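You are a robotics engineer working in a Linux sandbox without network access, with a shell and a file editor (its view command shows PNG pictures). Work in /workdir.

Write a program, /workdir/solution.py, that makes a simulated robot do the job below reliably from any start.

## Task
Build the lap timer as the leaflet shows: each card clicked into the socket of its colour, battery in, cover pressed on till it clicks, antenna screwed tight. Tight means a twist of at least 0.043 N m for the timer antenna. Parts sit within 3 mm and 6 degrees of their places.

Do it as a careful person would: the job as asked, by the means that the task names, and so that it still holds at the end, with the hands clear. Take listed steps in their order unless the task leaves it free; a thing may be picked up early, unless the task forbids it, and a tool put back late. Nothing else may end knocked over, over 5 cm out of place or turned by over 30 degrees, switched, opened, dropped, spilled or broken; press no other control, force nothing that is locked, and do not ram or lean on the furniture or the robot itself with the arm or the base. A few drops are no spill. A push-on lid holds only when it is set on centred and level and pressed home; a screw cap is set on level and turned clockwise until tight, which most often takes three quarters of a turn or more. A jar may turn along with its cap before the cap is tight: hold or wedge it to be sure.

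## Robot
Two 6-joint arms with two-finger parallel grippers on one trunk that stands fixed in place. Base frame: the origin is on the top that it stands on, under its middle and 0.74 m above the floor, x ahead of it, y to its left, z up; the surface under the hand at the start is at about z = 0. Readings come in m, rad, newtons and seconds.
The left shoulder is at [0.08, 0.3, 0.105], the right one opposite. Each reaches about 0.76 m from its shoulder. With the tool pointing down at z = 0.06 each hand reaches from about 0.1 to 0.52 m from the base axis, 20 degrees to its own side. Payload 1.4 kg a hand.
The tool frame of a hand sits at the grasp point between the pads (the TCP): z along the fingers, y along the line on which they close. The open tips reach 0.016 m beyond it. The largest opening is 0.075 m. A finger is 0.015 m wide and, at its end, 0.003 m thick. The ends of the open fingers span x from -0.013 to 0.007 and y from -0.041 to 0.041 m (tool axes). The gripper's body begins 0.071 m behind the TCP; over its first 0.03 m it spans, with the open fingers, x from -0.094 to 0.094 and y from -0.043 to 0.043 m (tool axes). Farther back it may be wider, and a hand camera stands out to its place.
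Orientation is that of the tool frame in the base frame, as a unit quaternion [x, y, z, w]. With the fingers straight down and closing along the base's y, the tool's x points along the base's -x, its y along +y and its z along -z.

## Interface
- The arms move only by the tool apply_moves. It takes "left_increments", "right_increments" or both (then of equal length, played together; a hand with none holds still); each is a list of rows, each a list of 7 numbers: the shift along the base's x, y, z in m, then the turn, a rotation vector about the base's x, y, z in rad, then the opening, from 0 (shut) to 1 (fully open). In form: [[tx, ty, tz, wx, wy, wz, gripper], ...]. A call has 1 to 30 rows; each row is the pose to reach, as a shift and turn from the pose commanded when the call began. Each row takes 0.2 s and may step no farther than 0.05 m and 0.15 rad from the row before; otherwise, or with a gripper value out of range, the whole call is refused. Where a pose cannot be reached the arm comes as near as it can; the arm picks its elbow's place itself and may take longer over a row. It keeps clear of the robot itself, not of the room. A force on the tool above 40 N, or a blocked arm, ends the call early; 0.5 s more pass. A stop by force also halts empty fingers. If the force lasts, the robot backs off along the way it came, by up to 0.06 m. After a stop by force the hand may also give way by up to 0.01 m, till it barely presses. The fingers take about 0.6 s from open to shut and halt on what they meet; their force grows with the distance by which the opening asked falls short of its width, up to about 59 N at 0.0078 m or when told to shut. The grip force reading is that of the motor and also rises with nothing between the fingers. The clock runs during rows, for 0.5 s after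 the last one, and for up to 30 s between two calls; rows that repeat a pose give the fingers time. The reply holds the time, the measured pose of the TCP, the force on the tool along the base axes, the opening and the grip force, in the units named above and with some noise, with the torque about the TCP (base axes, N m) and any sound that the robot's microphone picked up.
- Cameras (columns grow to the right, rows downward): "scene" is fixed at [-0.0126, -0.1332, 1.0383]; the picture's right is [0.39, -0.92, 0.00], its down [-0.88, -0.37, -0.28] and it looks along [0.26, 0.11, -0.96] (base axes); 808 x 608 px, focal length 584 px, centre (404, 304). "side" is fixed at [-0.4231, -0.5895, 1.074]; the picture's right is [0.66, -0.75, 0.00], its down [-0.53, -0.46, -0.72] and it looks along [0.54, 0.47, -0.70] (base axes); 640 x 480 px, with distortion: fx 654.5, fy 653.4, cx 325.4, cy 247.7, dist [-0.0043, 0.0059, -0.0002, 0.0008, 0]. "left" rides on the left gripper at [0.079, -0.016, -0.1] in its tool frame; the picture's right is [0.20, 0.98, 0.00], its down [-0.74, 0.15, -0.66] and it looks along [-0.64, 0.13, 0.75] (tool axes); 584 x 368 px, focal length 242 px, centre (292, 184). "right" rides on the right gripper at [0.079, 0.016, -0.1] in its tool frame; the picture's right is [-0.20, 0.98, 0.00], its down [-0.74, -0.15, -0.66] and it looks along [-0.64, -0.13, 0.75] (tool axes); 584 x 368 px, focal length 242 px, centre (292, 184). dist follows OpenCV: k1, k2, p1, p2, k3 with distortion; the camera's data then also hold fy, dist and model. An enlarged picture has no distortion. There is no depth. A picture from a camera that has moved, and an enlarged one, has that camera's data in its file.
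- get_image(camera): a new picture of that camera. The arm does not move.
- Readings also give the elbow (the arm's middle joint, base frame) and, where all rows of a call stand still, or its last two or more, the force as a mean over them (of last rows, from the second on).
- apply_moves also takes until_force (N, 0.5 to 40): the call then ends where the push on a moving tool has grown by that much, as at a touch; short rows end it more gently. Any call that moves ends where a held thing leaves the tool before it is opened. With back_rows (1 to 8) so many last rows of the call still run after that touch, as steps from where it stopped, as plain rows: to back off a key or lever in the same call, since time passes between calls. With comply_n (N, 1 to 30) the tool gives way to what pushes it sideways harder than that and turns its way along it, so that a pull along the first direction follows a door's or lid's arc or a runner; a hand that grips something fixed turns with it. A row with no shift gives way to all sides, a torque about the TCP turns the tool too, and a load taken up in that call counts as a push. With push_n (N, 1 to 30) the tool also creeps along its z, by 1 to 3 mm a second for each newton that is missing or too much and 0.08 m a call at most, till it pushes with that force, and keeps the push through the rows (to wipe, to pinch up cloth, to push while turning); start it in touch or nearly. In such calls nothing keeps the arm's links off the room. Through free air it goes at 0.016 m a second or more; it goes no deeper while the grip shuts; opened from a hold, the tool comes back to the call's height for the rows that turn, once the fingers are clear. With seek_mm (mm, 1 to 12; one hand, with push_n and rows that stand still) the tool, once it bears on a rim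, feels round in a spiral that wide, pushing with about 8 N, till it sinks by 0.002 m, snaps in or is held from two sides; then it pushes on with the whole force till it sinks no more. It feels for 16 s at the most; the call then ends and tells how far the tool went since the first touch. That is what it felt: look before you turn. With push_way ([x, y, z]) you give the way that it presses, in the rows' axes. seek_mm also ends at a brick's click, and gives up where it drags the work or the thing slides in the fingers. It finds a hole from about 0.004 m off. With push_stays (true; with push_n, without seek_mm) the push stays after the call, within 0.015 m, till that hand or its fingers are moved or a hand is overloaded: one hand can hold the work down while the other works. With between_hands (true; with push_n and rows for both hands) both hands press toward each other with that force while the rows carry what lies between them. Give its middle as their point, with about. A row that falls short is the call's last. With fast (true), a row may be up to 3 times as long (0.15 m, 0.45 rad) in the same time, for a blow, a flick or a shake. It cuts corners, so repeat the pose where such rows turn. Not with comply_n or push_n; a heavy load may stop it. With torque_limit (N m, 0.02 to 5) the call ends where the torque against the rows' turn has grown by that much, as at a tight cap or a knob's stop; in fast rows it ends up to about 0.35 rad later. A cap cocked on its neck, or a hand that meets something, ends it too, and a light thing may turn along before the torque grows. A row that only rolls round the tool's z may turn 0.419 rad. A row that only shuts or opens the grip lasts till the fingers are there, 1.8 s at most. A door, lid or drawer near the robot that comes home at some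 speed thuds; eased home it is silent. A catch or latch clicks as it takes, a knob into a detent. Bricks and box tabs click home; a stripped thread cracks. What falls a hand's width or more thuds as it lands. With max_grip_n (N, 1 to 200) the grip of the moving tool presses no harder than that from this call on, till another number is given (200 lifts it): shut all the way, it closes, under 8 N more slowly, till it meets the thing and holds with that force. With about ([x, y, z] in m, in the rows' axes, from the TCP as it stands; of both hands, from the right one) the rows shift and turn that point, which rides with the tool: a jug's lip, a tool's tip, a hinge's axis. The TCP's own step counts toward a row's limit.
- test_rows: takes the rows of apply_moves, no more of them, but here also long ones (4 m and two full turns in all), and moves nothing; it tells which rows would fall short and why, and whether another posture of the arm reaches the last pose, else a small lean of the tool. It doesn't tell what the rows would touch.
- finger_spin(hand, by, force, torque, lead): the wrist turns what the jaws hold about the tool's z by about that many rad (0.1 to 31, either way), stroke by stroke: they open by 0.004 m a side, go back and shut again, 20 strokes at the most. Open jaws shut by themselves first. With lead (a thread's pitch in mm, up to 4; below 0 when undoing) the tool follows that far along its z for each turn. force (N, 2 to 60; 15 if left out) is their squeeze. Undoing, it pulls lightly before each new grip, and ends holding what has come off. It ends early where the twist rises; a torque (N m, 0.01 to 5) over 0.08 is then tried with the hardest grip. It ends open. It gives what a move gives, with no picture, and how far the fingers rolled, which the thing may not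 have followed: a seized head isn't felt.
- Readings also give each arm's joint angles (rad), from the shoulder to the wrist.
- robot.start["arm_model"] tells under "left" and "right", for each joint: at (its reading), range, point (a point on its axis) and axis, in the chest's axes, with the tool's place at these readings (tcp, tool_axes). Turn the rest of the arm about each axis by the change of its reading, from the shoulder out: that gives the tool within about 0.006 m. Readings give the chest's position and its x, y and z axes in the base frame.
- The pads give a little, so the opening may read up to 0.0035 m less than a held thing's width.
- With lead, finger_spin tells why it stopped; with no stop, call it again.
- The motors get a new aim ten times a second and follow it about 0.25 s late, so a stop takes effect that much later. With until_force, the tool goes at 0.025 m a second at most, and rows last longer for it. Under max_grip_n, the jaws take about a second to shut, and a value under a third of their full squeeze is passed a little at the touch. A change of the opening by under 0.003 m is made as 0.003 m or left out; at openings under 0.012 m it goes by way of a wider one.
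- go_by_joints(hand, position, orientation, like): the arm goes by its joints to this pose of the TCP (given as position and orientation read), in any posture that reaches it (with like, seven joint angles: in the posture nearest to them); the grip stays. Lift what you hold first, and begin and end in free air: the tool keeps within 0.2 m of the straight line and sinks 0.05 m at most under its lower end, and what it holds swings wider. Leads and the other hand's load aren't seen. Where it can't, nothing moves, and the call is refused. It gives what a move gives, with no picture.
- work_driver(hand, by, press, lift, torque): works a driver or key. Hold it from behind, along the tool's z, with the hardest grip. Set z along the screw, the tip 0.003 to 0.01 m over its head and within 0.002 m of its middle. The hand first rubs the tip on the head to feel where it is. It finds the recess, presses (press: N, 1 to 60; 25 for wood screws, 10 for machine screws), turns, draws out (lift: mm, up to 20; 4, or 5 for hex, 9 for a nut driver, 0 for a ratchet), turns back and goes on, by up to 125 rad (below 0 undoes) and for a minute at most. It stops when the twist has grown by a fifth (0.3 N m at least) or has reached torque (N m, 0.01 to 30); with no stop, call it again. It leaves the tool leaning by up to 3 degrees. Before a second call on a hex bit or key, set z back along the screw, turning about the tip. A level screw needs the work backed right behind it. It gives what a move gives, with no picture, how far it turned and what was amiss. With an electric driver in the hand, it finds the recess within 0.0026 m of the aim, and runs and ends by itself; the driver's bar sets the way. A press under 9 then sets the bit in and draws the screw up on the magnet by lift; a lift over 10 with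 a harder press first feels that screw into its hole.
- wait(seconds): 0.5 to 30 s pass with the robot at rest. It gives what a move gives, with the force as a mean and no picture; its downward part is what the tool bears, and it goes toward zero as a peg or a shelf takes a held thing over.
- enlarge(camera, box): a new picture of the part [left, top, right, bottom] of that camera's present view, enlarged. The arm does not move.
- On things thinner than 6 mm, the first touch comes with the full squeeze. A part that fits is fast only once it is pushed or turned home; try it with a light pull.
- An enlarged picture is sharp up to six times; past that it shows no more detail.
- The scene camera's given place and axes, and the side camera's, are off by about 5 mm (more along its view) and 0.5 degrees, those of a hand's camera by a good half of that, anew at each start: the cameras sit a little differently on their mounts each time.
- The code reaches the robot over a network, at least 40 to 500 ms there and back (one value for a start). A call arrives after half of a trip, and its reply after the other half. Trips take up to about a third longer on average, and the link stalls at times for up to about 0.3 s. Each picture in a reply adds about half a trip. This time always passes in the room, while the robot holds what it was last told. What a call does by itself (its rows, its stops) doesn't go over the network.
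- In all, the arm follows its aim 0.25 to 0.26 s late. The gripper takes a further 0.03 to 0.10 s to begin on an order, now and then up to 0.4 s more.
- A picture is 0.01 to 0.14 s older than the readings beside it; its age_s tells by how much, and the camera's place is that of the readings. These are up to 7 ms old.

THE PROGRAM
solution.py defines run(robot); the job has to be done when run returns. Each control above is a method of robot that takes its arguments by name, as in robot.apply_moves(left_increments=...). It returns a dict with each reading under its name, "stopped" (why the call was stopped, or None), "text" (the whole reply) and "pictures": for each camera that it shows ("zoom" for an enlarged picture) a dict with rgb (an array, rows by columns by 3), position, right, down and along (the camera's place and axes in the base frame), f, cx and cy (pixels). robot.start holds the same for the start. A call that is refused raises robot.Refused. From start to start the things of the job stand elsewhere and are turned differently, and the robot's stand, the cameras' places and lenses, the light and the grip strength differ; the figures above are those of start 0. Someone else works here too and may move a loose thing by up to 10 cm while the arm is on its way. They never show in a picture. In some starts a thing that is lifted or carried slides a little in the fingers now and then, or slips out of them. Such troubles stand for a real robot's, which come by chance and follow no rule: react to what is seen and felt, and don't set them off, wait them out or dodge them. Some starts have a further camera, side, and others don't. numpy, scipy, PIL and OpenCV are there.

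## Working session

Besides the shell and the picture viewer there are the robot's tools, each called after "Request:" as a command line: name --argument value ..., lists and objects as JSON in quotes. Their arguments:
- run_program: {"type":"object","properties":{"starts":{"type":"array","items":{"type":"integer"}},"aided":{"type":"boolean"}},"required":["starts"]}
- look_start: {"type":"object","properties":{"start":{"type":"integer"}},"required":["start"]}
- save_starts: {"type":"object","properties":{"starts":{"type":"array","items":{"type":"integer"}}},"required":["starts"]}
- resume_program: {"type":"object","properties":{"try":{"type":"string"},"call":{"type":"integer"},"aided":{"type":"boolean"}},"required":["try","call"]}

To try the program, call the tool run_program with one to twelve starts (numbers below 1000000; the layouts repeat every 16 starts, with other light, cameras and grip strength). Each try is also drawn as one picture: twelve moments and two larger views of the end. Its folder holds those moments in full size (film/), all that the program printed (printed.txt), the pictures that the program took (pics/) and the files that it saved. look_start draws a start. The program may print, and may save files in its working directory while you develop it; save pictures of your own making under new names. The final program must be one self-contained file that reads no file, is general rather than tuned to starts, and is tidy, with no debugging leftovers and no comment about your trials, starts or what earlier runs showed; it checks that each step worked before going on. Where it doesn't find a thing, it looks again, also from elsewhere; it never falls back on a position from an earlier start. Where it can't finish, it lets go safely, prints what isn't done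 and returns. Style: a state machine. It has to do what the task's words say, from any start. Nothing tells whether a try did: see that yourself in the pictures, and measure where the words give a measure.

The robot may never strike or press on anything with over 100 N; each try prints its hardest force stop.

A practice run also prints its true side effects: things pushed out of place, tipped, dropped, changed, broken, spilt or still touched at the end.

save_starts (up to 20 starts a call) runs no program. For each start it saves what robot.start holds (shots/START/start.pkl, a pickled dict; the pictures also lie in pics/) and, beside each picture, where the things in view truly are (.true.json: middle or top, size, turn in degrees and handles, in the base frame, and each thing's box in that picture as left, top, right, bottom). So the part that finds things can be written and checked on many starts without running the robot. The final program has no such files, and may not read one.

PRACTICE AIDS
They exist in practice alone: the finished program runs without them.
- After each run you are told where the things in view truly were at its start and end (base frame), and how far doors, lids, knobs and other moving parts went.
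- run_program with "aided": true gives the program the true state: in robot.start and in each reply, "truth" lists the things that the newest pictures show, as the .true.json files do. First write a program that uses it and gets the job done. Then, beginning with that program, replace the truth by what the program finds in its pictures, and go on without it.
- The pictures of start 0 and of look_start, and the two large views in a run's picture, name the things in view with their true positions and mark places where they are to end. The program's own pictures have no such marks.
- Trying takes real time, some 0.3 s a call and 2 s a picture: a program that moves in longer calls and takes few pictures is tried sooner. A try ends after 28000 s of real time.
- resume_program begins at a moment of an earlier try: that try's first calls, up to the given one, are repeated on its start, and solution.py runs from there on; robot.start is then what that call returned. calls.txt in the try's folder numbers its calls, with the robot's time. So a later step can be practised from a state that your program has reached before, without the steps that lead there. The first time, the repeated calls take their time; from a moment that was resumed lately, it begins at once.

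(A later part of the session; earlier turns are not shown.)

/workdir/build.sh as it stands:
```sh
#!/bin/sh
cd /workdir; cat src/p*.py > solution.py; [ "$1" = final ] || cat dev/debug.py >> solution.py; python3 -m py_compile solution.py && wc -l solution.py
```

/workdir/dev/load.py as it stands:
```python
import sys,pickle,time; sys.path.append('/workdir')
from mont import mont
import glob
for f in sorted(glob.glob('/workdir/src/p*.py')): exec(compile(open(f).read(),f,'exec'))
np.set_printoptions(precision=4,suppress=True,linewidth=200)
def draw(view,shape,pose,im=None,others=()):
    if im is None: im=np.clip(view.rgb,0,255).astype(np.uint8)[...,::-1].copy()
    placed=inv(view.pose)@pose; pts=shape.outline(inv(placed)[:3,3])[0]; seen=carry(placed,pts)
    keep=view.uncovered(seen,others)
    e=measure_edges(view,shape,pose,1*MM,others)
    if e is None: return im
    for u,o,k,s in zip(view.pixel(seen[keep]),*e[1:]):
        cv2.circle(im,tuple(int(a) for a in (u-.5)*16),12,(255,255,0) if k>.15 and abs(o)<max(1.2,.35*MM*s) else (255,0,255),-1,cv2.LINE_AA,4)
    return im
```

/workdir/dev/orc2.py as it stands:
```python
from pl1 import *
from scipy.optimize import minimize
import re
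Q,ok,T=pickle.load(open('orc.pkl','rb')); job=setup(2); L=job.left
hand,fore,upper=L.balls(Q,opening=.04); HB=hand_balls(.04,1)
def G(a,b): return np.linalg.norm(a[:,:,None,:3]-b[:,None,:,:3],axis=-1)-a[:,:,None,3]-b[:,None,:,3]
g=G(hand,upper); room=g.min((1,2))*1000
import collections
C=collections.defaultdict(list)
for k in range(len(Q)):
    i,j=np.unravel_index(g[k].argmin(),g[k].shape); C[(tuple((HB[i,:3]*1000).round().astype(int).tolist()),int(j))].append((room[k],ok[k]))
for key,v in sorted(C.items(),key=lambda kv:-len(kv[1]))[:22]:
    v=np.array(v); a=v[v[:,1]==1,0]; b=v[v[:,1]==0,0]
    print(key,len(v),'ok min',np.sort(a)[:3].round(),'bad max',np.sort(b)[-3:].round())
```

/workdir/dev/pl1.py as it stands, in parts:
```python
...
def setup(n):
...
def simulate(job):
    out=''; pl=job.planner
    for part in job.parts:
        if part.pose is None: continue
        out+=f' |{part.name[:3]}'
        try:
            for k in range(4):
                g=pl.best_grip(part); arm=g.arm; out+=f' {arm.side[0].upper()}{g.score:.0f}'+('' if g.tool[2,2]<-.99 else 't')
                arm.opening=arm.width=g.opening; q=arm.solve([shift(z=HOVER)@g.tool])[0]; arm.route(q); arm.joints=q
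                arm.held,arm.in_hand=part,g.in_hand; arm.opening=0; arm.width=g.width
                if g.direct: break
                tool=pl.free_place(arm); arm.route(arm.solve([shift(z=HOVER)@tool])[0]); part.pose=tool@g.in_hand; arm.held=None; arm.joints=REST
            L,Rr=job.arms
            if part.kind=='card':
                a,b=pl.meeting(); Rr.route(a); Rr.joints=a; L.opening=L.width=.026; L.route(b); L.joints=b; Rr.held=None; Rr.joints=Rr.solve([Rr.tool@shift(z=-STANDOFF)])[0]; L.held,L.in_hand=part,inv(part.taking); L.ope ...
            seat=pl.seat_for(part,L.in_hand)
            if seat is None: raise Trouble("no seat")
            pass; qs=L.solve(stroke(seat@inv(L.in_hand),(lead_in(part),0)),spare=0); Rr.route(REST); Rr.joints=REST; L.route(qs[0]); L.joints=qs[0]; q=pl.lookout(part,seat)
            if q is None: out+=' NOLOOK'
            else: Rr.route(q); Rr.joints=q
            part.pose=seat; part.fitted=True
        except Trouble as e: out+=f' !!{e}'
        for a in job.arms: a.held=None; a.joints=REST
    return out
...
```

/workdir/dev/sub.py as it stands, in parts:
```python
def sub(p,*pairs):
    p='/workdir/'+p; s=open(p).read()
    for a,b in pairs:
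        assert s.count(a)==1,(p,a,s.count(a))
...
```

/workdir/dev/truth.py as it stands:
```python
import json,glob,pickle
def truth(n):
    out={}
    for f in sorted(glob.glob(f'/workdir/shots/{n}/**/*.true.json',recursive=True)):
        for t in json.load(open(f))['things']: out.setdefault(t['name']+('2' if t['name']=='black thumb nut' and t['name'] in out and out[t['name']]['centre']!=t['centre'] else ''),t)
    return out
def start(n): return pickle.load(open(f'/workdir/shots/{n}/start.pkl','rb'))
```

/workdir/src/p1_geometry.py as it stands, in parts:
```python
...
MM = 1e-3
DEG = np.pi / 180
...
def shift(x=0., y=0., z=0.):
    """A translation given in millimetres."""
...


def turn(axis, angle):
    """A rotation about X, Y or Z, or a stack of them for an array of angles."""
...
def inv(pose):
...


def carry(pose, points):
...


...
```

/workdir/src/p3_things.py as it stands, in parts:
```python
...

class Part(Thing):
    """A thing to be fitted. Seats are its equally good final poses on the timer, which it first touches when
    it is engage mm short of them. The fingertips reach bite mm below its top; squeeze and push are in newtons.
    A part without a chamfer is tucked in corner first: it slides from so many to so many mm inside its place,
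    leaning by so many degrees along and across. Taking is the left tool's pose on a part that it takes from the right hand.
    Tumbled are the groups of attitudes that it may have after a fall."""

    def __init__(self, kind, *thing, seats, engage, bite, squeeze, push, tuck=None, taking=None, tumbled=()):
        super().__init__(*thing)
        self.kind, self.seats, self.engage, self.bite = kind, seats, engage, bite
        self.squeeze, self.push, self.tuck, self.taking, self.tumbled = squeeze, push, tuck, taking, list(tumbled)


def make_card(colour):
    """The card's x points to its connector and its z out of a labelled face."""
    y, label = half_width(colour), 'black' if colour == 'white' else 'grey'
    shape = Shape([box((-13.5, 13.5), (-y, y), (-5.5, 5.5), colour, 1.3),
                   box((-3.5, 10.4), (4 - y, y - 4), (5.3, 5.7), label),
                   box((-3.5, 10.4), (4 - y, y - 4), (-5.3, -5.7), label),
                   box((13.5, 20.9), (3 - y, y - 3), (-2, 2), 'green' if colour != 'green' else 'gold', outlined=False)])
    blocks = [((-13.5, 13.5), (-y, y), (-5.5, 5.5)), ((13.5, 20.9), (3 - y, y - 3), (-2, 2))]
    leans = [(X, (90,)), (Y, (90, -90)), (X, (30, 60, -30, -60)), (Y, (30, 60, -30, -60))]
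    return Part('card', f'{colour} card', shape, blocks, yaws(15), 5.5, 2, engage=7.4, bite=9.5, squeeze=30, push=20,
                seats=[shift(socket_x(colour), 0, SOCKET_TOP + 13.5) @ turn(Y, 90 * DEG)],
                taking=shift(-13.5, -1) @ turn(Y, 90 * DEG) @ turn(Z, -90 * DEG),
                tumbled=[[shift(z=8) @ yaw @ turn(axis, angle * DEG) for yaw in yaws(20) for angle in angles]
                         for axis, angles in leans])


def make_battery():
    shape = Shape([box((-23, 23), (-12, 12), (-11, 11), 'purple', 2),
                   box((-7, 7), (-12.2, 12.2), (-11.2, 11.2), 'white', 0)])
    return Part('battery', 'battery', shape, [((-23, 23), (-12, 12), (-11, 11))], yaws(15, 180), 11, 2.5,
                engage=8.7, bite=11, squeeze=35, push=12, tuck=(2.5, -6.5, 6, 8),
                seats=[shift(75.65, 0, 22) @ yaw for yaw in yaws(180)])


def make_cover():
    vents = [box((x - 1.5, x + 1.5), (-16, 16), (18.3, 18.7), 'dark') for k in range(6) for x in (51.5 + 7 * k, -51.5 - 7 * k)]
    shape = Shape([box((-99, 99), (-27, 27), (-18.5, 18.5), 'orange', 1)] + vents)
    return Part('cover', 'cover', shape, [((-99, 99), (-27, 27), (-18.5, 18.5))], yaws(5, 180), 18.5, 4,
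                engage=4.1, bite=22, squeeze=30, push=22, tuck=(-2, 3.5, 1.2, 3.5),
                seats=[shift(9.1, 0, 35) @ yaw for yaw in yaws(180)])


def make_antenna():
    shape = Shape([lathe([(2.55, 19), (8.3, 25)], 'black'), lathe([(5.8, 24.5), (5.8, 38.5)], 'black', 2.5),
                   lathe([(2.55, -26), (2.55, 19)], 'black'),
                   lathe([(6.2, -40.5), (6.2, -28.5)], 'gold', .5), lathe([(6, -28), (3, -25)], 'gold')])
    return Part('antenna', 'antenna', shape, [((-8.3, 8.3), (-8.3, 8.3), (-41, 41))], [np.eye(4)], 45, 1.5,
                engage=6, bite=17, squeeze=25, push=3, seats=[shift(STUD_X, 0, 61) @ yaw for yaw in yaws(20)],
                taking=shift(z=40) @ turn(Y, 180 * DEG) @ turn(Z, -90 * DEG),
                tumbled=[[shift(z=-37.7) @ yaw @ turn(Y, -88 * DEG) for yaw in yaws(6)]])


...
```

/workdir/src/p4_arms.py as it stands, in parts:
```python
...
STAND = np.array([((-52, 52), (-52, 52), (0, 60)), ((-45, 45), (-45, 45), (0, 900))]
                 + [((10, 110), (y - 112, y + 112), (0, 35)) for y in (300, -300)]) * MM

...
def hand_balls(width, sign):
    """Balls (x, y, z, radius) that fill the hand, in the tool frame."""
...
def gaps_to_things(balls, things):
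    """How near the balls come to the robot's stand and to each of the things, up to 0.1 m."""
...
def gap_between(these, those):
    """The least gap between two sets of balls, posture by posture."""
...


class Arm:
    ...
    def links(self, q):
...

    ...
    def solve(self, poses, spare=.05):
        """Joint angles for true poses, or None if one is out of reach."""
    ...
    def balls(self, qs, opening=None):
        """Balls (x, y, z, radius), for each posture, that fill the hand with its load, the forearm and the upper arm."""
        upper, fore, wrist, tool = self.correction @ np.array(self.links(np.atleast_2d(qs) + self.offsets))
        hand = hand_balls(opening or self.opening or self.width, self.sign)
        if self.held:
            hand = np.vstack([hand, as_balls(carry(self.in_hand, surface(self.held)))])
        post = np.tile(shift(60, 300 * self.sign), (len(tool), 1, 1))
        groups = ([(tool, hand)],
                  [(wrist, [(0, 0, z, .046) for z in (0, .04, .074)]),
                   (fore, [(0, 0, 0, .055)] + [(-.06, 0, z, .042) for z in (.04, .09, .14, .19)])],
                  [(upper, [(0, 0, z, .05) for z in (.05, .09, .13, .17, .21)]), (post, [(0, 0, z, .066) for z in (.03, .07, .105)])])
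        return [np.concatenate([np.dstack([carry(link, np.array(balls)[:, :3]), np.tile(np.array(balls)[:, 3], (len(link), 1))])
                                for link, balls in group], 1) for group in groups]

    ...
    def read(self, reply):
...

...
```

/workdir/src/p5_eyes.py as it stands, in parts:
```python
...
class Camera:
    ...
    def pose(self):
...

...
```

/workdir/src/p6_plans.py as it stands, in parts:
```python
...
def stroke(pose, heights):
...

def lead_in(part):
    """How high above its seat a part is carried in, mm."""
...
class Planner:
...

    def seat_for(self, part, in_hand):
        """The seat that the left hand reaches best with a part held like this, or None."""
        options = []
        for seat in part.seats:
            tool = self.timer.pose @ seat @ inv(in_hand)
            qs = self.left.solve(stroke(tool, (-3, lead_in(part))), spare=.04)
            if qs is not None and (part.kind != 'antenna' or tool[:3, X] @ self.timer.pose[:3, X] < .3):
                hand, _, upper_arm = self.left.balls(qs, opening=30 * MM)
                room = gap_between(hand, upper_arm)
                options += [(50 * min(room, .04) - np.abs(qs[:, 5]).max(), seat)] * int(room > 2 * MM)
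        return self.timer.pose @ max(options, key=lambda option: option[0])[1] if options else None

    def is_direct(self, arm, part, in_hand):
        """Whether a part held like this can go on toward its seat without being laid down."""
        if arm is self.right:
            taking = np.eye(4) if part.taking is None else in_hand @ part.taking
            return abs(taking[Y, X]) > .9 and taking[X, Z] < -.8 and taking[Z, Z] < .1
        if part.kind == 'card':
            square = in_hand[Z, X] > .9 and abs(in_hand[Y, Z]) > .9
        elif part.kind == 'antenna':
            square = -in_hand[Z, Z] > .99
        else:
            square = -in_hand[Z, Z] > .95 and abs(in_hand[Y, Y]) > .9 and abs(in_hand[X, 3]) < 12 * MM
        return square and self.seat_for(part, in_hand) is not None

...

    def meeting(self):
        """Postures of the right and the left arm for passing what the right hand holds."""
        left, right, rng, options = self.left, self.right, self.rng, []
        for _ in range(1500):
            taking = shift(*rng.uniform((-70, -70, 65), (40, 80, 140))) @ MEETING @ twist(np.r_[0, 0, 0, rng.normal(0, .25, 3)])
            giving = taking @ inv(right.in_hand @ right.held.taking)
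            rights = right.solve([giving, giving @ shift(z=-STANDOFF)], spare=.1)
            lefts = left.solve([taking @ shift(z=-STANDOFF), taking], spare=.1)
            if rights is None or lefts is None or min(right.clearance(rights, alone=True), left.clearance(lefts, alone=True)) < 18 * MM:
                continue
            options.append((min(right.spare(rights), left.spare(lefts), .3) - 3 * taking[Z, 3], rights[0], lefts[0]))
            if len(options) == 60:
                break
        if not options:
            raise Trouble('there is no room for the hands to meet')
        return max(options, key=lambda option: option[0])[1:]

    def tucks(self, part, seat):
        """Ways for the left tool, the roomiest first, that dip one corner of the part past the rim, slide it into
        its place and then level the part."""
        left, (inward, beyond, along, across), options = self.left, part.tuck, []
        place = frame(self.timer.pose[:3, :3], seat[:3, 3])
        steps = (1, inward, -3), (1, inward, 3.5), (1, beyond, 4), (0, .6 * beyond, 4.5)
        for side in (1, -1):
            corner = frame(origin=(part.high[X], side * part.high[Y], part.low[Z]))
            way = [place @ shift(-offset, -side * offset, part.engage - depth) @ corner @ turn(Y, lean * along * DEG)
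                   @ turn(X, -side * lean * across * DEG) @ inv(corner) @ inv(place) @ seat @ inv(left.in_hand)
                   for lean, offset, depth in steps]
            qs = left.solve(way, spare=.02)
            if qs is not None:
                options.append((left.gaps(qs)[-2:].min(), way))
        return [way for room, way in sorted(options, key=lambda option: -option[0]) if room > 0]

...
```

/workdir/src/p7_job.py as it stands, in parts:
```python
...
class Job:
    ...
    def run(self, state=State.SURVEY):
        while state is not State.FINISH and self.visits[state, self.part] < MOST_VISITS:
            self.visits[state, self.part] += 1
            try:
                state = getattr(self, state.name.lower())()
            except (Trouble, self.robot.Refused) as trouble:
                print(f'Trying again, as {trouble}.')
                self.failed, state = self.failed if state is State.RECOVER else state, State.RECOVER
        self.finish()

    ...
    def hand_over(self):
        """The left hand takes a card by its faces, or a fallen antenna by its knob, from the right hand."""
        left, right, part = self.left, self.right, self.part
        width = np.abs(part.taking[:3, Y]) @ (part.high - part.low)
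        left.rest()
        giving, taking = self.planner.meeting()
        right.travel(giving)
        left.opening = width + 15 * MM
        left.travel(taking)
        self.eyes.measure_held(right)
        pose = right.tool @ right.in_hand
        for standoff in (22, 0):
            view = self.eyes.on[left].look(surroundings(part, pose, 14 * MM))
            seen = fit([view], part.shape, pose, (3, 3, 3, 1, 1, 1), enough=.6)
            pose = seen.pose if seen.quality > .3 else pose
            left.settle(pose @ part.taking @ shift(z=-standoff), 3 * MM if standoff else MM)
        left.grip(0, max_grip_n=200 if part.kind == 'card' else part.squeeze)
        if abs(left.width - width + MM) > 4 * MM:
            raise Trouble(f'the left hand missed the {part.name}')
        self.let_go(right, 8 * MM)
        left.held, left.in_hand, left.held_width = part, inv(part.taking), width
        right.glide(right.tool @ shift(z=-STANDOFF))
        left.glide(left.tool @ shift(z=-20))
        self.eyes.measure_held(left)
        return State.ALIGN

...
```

```bash
cd /workdir && python3 - <<'E'
exec(open('dev/sub.py').read())
sub('src/p3_things.py',
("""    A part without a chamfer is tucked in corner first: it slides from so many to so many mm inside its place,
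    leaning by so many degrees along and across. Taking is the left tool's pose on a part that it takes from the right hand.
    Tumbled are the groups of attitudes that it may have after a fall.\"\"\"""",
"""    Taking is the left tool's pose on a part that it takes from the right hand. Tumbled are the groups of
    attitudes that it may have after a fall.\"\"\""""),
("""class Part(Thing):""","""# A part without a chamfer goes in corner first: the corner dips to a depth, starting so far inward of its place,
# and slides beyond that place (mm), while the part leans along and across (degrees).
Tuck = namedtuple('Tuck', 'depth inward beyond along across')


class Part(Thing):"""),
("tuck=(2.5, -6.5, 6, 8)","tuck=Tuck(6, 4.5, -5, 7, 11)"),
("tuck=(-2, 3.5, 1.2, 3.5)","tuck=Tuck(3.5, -2, 3.5, 1.2, 3.5)"))
sub('src/p6_plans.py',
("left, (inward, beyond, along, across), options = self.left, part.tuck, []","left, (dip, inward, beyond, along, across), options = self.left, part.tuck, []"),
("steps = (1, inward, -3), (1, inward, 3.5), (1, beyond, 4), (0, .6 * beyond, 4.5)","steps = (1, inward, -3), (1, inward, dip), (1, beyond, dip + .5), (0, .6 * beyond, dip + 1)"))
sub('src/p4_arms.py',
("""                 + [((10, 110), (y - 112, y + 112), (0, 35)) for y in (300, -300)]) * MM""",
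"""                 + [((22, 108), (y - 104, y + 104), (0, 6)) for y in (300, -300)]
                 + [((10, 110), (y - 50, y + 50), (0, 60)) for y in (300, -300)]) * MM"""))
E
cd dev; export OMP_NUM_THREADS=1; python3 orc2.py
```

```text
((92, -16, -106), 1) 108 ok min [-25. -24. -24.] bad max [14. 16. 23.]
((92, -16, -106), 7) 103 ok min [-21. -14. -14.] bad max [-12. -10.  15.]
((92, -16, -106), 0) 77 ok min [-14.  -9.  -9.] bad max [-6. -4. 14.]
((-1, 30, -50), 7) 66 ok min [-7.  2.  4.] bad max [16. 21. 24.]
((-15, 28, -86), 7) 53 ok min [-1.  2.  4.] bad max [11. 13. 13.]
((-1, -30, -50), 7) 49 ok min [-2.  4.  9.] bad max [0. 6. 7.]
((-15, -28, -86), 7) 47 ok min [1. 2. 7.] bad max [10. 10. 14.]
((-1, 30, -50), 6) 18 ok min [ 4. 15. 27.] bad max [12. 24. 45.]
((2, 27, -34), 7) 14 ok min [ 0.  6. 19.] bad max [-9. -2.  0.]
((92, -16, -106), 6) 14 ok min [-7. 14. 15.] bad max [-25. -18. -17.]
((6, 22, 14), 5) 12 ok min [-13.  11.  14.] bad max [-8.  4. 25.]
((-45, 28, -86), 7) 11 ok min [ 0. 15. 18.] bad max [-6.  5.  5.]
((-55, 30, -50), 7) 11 ok min [14. 27. 32.] bad max []
((-45, -28, -86), 7) 9 ok min [-6. -0. 23.] bad max [-17. -17. -11.]
((-37, 30, -50), 7) 9 ok min [-2.  9. 26.] bad max [-7. -4. -2.]
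((2, -27, -34), 7) 9 ok min [-2.  9. 31.] bad max [-19. -14. -13.]
((92, -16, -106), 2) 7 ok min [-19. -15. -12.] bad max [-32.]
((-75, -28, -86), 7) 7 ok min [12. 17. 19.] bad max [7.]
((-19, -30, -50), 7) 7 ok min [23.] bad max [-5. -4. -0.]
((6, 22, 14), 6) 6 ok min [-3.] bad max [-17. -13.   7.]
((-75, 28, -86), 7) 5 ok min [-0.  3.  4.] bad max []
((3, 26, -24), 7) 5 ok min [14. 45.] bad max [-27. -15.  -5.]
```

```bash
cd /workdir/dev && export OMP_NUM_THREADS=1 && cat > orc3.py <<'E'
from pl1 import *
from scipy.optimize import differential_evolution
import re,collections
Q,ok,T=pickle.load(open('orc.pkl','rb')); job=setup(2); L=job.left
upper,fore,wrist,tool=np.array(L.links(Q))
def seg(p,a,b):
    d=b-a; t=np.clip(np.sum((p-a[:,None])*d[:,None],-1)/np.sum(d*d,-1)[:,None],0,1); return np.linalg.norm(p-a[:,None]-t[...,None]*d[:,None],axis=-1)
HB=hand_balls(.04,1); P=carry(tool,HB[:,:3]); cam=(HB[:,0]>.02); fing=HB[:,2]>-.06; body=~cam&~fing
def pt(link,v): return carry(link,np.array([v])*MM)[:,0]
post=np.tile(shift(60,300),(len(Q),1,1)); sw=upper@turn(Y,-Q[:,1])
def room(x):
    rc,rf,ru,rp,zt,xo,z0,xu,cx,cz=x
    R=HB[:,3]+np.where(cam,rc,np.where(fing,rf,0))*MM
    PP=carry(tool,HB[:,:3]+np.outer(HB[:,0]>.08,[cx*MM,0,cz*MM]))
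    a=seg(PP,pt(upper,(xu,0,z0)),pt(upper,(xu,0,230)))-R-ru*MM
    b=seg(PP,pt(sw,(-20+xo,0,-105)),pt(sw,(-20+xo,0,zt-105)))-R-rp*MM
    return np.minimum(a,b).min(1)/MM
def loss(x):
    m=room(x)*np.where(ok,1,-1)/2.5
    return np.minimum(np.logaddexp(0,-m),4).sum()
r=differential_evolution(loss,[(-25,10),(-15,15),(25,70),(40,90),(60,160),(-20,30),(-20,80),(-25,25),(-20,20),(-20,20)],seed=1,maxiter=60,popsize=10,tol=1e-3)
print(r.x.round(1),r.fun); m=room(r.x); print('ok',np.sort(m[ok])[:20].round(),'bad',np.sort(m[~ok])[-20:].round(),ok.sum(),(~ok).sum())
for k in np.argsort(-m*~ok)[:6]: print(m[k].round(),Q[k],T[k][:200])
E
time python3 orc3.py
```

```text
[ -8.6   0.5  54.8  55.   93.4  17.9  28.1 -19.8  -7.9   8.4] 166.50608115209408
ok [-24. -12.  -7.  -7.  -6.  -6.  -5.  -4.  -4.  -4.  -2.  -2.  -2.  -2.  -2.  -2.  -2.  -1.  -1.  -1.] bad [ 6.  6.  7.  8.  9.  9.  9. 10. 11. 12. 14. 17. 17. 18. 18. 24. 25. 26. 27. 38.] 382 314
38.0 [-2.1079  0.1143  2.3614  1.1562  1.222   0.5694] left hand would fall short: row 16 (row 16: the arm would meet the robot's body; short by 0.004 m and 0.0 rad; no clear posture reaches the last pose from here)
27.0 [-1.0589 -0.2491  2.3823  1.1814  1.6894 -0.5953] left hand would fall short: row 10 (row 10: the arm would meet the robot's body; short by 0.007 m and 0.0 rad; no clear posture reaches the last pose from here)
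26.0 [ 1.4832 -0.0197  2.2112  1.354   1.4567  0.2604] left hand would fall short: row 11 (row 11: the arm would meet the robot's body; short by 0.006 m and 0.0 rad; no clear posture reaches the last pose from here; it does with the tool turned by [0.227,
25.0 [ 1.5504 -0.3126  2.5025  0.684   1.618  -0.5145] left hand would fall short: row 11 (row 11: the arm would meet the robot's body; short by 0.056 m and 0.0 rad; another posture of the arm reaches the last pose)
24.0 [ 1.3815 -0.0202  2.2845  1.2689  1.418   0.3532] left hand would fall short: row 10 (row 10: the arm would meet the robot's body; short by 0.021 m and 0.0 rad; no clear posture reaches the last pose from here)
18.0 [1.2495 0.2244 2.2852 1.2029 1.3993 0.2596] left hand would fall short: row 9 (row 9: the arm would meet the robot's body; short by 0.02 m and 0.0 rad; no clear posture reaches the last pose from here)
real	1m55.478s
user	1m55.077s
sys	0m0.340s
```

```bash
cd /workdir/dev && export OMP_NUM_THREADS=1 && cat > orc4.py <<'E'
from pl1 import *
Q,ok,T=pickle.load(open('orc.pkl','rb')); job=setup(2); L=job.left
upper,fore,wrist,tool=np.array(L.links(Q))
HB=hand_balls(.04,1); P=carry(tool,HB[:,:3]); post=np.tile(shift(60,300),(len(Q),1,1))
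stand=np.array([gaps_to_things(np.c_[p,HB[:,3]],[])[0] for p in P])/MM
def room(U,Po):
    out=[]
    for link,B in ((upper,U),(post,Po)):
        B=np.array(B)*MM; C=carry(link,B[:,:3]); out.append((np.linalg.norm(P[:,:,None]-C[:,None],axis=-1)-HB[:,3][:,None]-B[:,3]).min((1,2)))
    return np.min(out,0)/MM
def rep(name,m):
    k=stand>5
    print(name,'loss %.0f'%np.minimum(np.logaddexp(0,-(m*np.where(ok,1,-1)/2.5)[k]),4).sum(),[f'{lo}:{(k&~ok&(m>=lo)&(m<lo+5)).sum()}/{(k&(m>=lo)&(m<lo+5)).sum()}' for lo in range(-20,30,5)])
rep('old',room([(0,0,z,50) for z in (50,90,130,170,210)],[(0,0,z,66) for z in (30,70,105)]))
for xo,r,rs,rp in itertools.product((-20,),(42,46),(45,50,55),(62,66,70)):
    rep((xo,r,rs,rp),room([(0,0,0,rs)]+[(xo,0,z,r) for z in (50,90,130,170,210)],[(0,0,z,rp) for z in (30,70)]))
E
time python3 orc4.py
```

```text
old loss 285 ['-20:17/24', '-15:28/39', '-10:21/39', '-5:19/41', '0:7/38', '5:5/43', '10:7/39', '15:2/33', '20:4/39', '25:1/35']
(-20, 42, 45, 62) loss 167 ['-20:16/16', '-15:36/37', '-10:43/46', '-5:30/34', '0:19/42', '5:10/43', '10:7/41', '15:4/44', '20:1/43', '25:3/39']
(-20, 42, 45, 66) loss 168 ['-20:21/21', '-15:33/34', '-10:42/46', '-5:30/35', '0:17/39', '5:11/46', '10:6/41', '15:4/43', '20:2/42', '25:2/40']
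(-20, 42, 45, 70) loss 169 ['-20:18/18', '-15:40/43', '-10:34/37', '-5:28/35', '0:18/42', '5:10/46', '10:6/47', '15:4/35', '20:3/47', '25:2/38']
(-20, 42, 50, 62) loss 163 ['-20:24/25', '-15:48/50', '-10:32/36', '-5:23/42', '0:11/42', '5:7/43', '10:6/42', '15:1/43', '20:2/39', '25:2/31']
(-20, 42, 50, 66) loss 162 ['-20:24/25', '-15:48/50', '-10:32/36', '-5:23/42', '0:10/41', '5:8/44', '10:5/44', '15:1/41', '20:2/39', '25:2/31']
(-20, 42, 50, 70) loss 164 ['-20:21/22', '-15:47/51', '-10:33/36', '-5:21/40', '0:11/43', '5:7/43', '10:5/48', '15:1/36', '20:3/44', '25:3/29']
(-20, 42, 55, 62) loss 209 ['-20:38/40', '-15:37/41', '-10:25/44', '-5:14/41', '0:6/40', '5:7/44', '10:2/45', '15:2/36', '20:1/31', '25:1/40']
(-20, 42, 55, 66) loss 208 ['-20:38/40', '-15:37/41', '-10:25/44', '-5:14/41', '0:6/40', '5:7/44', '10:2/47', '15:2/34', '20:1/32', '25:1/39']
(-20, 42, 55, 70) loss 207 ['-20:38/40', '-15:36/40', '-10:26/45', '-5:13/40', '0:7/41', '5:6/45', '10:2/47', '15:2/33', '20:2/34', '25:2/39']
(-20, 46, 45, 62) loss 165 ['-20:27/27', '-15:33/34', '-10:41/45', '-5:25/33', '0:19/42', '5:8/41', '10:7/39', '15:4/47', '20:1/43', '25:3/41']
(-20, 46, 45, 66) loss 166 ['-20:32/32', '-15:29/30', '-10:41/46', '-5:25/34', '0:17/39', '5:9/44', '10:6/39', '15:4/46', '20:2/42', '25:2/41']
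(-20, 46, 45, 70) loss 167 ['-20:28/28', '-15:37/40', '-10:33/37', '-5:23/34', '0:18/42', '5:8/44', '10:6/45', '15:4/38', '20:3/47', '25:2/39']
(-20, 46, 50, 62) loss 162 ['-20:34/35', '-15:45/47', '-10:30/35', '-5:19/42', '0:10/41', '5:6/40', '10:6/40', '15:1/46', '20:2/40', '25:2/32']
(-20, 46, 50, 66) loss 161 ['-20:34/35', '-15:44/46', '-10:31/36', '-5:19/42', '0:9/40', '5:7/41', '10:5/42', '15:1/44', '20:2/40', '25:2/32']
(-20, 46, 50, 70) loss 163 ['-20:30/31', '-15:44/48', '-10:32/36', '-5:17/40', '0:10/42', '5:6/40', '10:5/46', '15:1/39', '20:3/45', '25:3/30']
(-20, 46, 55, 62) loss 208 ['-20:47/49', '-15:32/36', '-10:24/43', '-5:11/42', '0:6/40', '5:6/42', '10:2/43', '15:2/38', '20:1/32', '25:1/41']
(-20, 46, 55, 66) loss 208 ['-20:47/49', '-15:32/36', '-10:24/43', '-5:11/42', '0:6/40', '5:6/42', '10:2/45', '15:2/36', '20:1/33', '25:1/40']
(-20, 46, 55, 70) loss 206 ['-20:47/49', '-15:31/35', '-10:25/44', '-5:10/41', '0:7/41', '5:5/43', '10:2/45', '15:2/35', '20:2/35', '25:2/40']
real	0m1.767s
user	0m1.360s
sys	0m0.374s
```

```bash
cd /workdir && python3 - <<'E'
exec(open('dev/sub.py').read())
sub('src/p4_arms.py',
("""[(upper, [(0, 0, z, .05) for z in (.05, .09, .13, .17, .21)]), (post, [(0, 0, z, .066) for z in (.03, .07, .105)])])""",
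"""[(upper, [(0, 0, 0, .05)] + [(-.02, 0, z, .046) for z in (.05, .09, .13, .17, .21)]),
                   (post, [(0, 0, z, .066) for z in (.03, .07)])])"""))
sub('src/p3_things.py',
("""Taking is the left tool's pose on a part that it takes from the right hand. Tumbled are the groups of
    attitudes that it may have after a fall.""","""Takings are the left tool's poses, the plainest first, on a part that it takes from the right hand. Tumbled
    are the groups of attitudes that it may have after a fall."""),
("tuck=None, taking=None, tumbled=()","tuck=None, takings=(), tumbled=()"),
("self.tuck, self.taking, self.tumbled = squeeze, push, tuck, taking, list(tumbled)","self.tuck, self.takings, self.tumbled = squeeze, push, tuck, takings, list(tumbled)"),
("taking=shift(-13.5, -1) @ turn(Y, 90 * DEG) @ turn(Z, -90 * DEG),","""takings=[shift(-6.5, -1) @ turn(Y, 90 * DEG) @ turn(Z, -90 * DEG) @ turn(Y, tilt * DEG) @ shift(z=-7)
                         for tilt in (0, 8, 14, 20)],"""),
("taking=shift(z=40) @ turn(Y, 180 * DEG) @ turn(Z, -90 * DEG),","takings=[shift(z=40) @ turn(Y, 180 * DEG) @ turn(Z, -90 * DEG)],"))
sub('src/p6_plans.py',
("""    def seat_for(self, part, in_hand):
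        \"\"\"The seat that the left hand reaches best with a part held like this, or None.\"\"\"
        options = []
        for seat in part.seats:
            tool = self.timer.pose @ seat @ inv(in_hand)
            qs = self.left.solve(stroke(tool, (-3, lead_in(part))), spare=.04)
            if qs is not None and (part.kind != 'antenna' or tool[:3, X] @ self.timer.pose[:3, X] < .3):
                hand, _, upper_arm = self.left.balls(qs, opening=30 * MM)
                room = gap_between(hand, upper_arm)
                options += [(50 * min(room, .04) - np.abs(qs[:, 5]).max(), seat)] * int(room > 2 * MM)
        return self.timer.pose @ max(options, key=lambda option: option[0])[1] if options else None
""","""    def reaches(self, part, in_hand):
        \"\"\"The seats that the left hand reaches with a part held like this: (room to its own arm, roll, pose).\"\"\"
        for seat in part.seats:
            tool = self.timer.pose @ seat @ inv(in_hand)
            qs = self.left.solve(stroke(tool, (-3, lead_in(part))), spare=.04)
            if qs is not None and (part.kind != 'antenna' or tool[:3, X] @ self.timer.pose[:3, X] < .3):
                hand, _, upper_arm = self.left.balls(qs, opening=30 * MM)
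                yield gap_between(hand, upper_arm), np.abs(qs[:, 5]).max(), self.timer.pose @ seat

    def seat_for(self, part, in_hand):
        \"\"\"The seat that the left hand reaches best with a part held like this, or None.\"\"\"
        options = [(50 * min(room, .04) - roll, seat) for room, roll, seat in self.reaches(part, in_hand) if room > -5 * MM]
        return max(options, key=lambda option: option[0])[1] if options else None

    def taking_for(self, part):
        \"\"\"The plainest way for the left hand to take a part that leaves it room enough at the seat.\"\"\"
        return max(part.takings, key=lambda taking: min(max([-1] + [room for room, *_ in self.reaches(part, inv(taking))]), 18 * MM))
"""),
("taking = np.eye(4) if part.taking is None else in_hand @ part.taking","taking = in_hand @ part.takings[0] if part.takings else np.eye(4)"),
("square = in_hand[Z, X] > .9 and abs(in_hand[Y, Z]) > .9","square = in_hand[Z, X] > .85 and abs(in_hand[Y, Z]) > .9"),
("""    def meeting(self):
        \"\"\"Postures of the right and the left arm for passing what the right hand holds.\"\"\"""","""    def meeting(self, hold):
        \"\"\"Postures of the right and the left arm for passing what the right hand holds to a hold on it.\"\"\""""),
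("giving = taking @ inv(right.in_hand @ right.held.taking)","giving = taking @ inv(right.in_hand @ hold)"))
sub('src/p7_job.py',
("""        width = np.abs(part.taking[:3, Y]) @ (part.high - part.low)
""","""        hold = self.planner.taking_for(part)
        width = np.abs(hold[:3, Y]) @ (part.high - part.low)
"""),
("self.planner.meeting()","self.planner.meeting(hold)"),
("pose @ part.taking @ shift","pose @ hold @ shift"),
("part, inv(part.taking), width","part, inv(hold), width"),
("except (Trouble, self.robot.Refused) as trouble:","except (Trouble, self.robot.Refused, ValueError, ArithmeticError) as trouble:"))
sub('dev/pl1.py',
("a,b=pl.meeting();","hold=pl.taking_for(part); out+=' h%d/%d'%([i for i,t in enumerate(part.takings) if t is hold][0],1000*max([-1]+[r[0] for r in pl.reaches(part,inv(hold))])); a,b=pl.meeting(hold);"),
("inv(part.taking)","inv(hold)"))
E
cd dev; export OMP_NUM_THREADS=1; (python3 pl1.py 2 0 1 3 4 5 6 7 > a.txt 2>&1 &  python3 pl1.py 8 9 10 11 12 13 14 15 > b.txt 2>&1; wait); cat a.txt b.txt
```

```text
2 [0.19 0.24] [50, 50]  |red R8t h3/13 |yel L6 R10 h3/21 |gre L6 R10 h1/18 |blu L6 R10 h0/25 |whi L4t R10 h0/46 |bat L10 |cov R5t L10 |ant L10 NOLOOK 24s
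0 [0.28 0.14] [50, 50]  |red L6 R10 h0/87 |yel L6 R10 h0/104 |gre L5 R10 h0/123 |blu L6 R10 h0/142 |whi L6 R10 h0/156 |bat L7t |cov R6 L10 |ant L10 NOLOOK 17s
1 [0.19 0.14] [50, 50]  |red L6 R10 h0/43 |yel L6 R10 h0/65 |gre L4t R10 h0/89 |blu R9t h0/113 |whi R10 h0/137 |bat L10 |cov R6 L10 |ant L10 NOLOOK 24s
3 [0.24 0.3 ] [50, 50]  |red L6 R10 h0/19 |yel L6 R10 h1/30 |gre L0t R10 h1/29 |blu L3 R10 h1/34 |whi L6 R10 h0/25 |bat L10 |cov L10 |ant L10 NOLOOK 24s
4 [0.28 0.14] [50, 50]  |red R9t h0/87 |yel R8t h0/104 |gre R6 R10 h0/123 |blu R10 h0/142 |whi R10 h0/156 |bat L10 |cov R6 L10 |ant L10 NOLOOK 19s
5 [0.2  0.15] [50, 50]  |red L6 R10 h0/33 |yel L5 R10 h0/55 |gre L6 R10 h0/77 |blu L6 R10 h0/101 |whi R10 h0/125 |bat R5t L10 |cov L10t |ant L10 NOLOOK 35s
6 [0.29 0.12] [50, 50]  |red L6 R10 h0/103 |yel R5t R10 h0/121 |gre L5 R10 h0/139 |blu L5t R10 h0/154 |whi L6 R10 h0/167 |bat R6 L10 |cov R6 L10 |ant L10 NOLOOK 33s
7 [0.24 0.29] [50, 50]  |red R10 h1/30 |yel L5t R10 h1/25 |gre !!no hand can get at the green card |blu R9 h1/33 |whi L5t R10 h0/28 |bat L9t |cov L10 |ant L10 NOLOOK 32s
8 [0.24 0.18] [50, 50]  |red L6 R10 h0/34 |yel R10 h0/52 |gre L5t R10 h0/71 |blu L4t R10 h0/92 |whi R10 h0/114 |bat L10 |cov R6t L10 |ant L10 NOLOOK 17s
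9 [0.2  0.14] [50, 50]  |red L5 R10 h0/41 |yel R10 h0/63 |gre R9 h0/86 |blu R10 h0/110 |whi R5t R9 h0/134 |bat R6 L10 |cov L9t |ant L10 NOLOOK 15s
10 [0.18 0.14] [50, 50]  |red L6 R10 h0/42 |yel R10 h0/65 |gre L6 R10 h0/88 |blu L6 R10 h0/112 |whi R7t h0/134 |bat L10 |cov R6 L10 |ant L10 NOLOOK 16s
11 [0.19 0.14] [50, 50]  |red L6 R10 h0/40 |yel L6 R10 h0/62 |gre R8t h0/85 |blu L6 R10 h0/109 |whi R5t R6 R10 h0/133 |bat L10t |cov L10t |ant L10 NOLOOK 24s
12 [0.29 0.14] [50, 50]  |red R10 h0/94 |yel L5 R10 h0/111 |gre L5t R10 h0/129 |blu R9 h0/144 |whi R9t h0/158 |bat L9t |cov R5 L10 |ant L10 NOLOOK 15s
13 [0.31 0.14] [50, 50]  |red L5t R10 h0/109 |yel R10 h0/123 |gre L5t R10 h0/136 |blu R9t h0/149 |whi L6 R10 h0/160 |bat R6t L10 |cov R6 L10 |ant L10 NOLOOK 20s
14 [0.29 0.24] [50, 50]  |red L6 R10 h0/58 |yel L5t R10 h0/62 |gre L5t R10 h0/70 |blu L6 R10 h0/81 |whi R10 h0/96 |bat L10 |cov R6 L10 |ant L10 NOLOOK 25s
15 [0.24 0.3 ] [50, 50]  |red L6 R10 h0/22 |yel L5t R10 h1/35 |gre L6 R10 h1/33 |blu L6 R10 h0/18 |whi L6 R10 h0/29 |bat L10 |cov L10 |ant L10 NOLOOK 25s
```

```bash
cd /workdir && ./build.sh
```

```text
1788 solution.py
```

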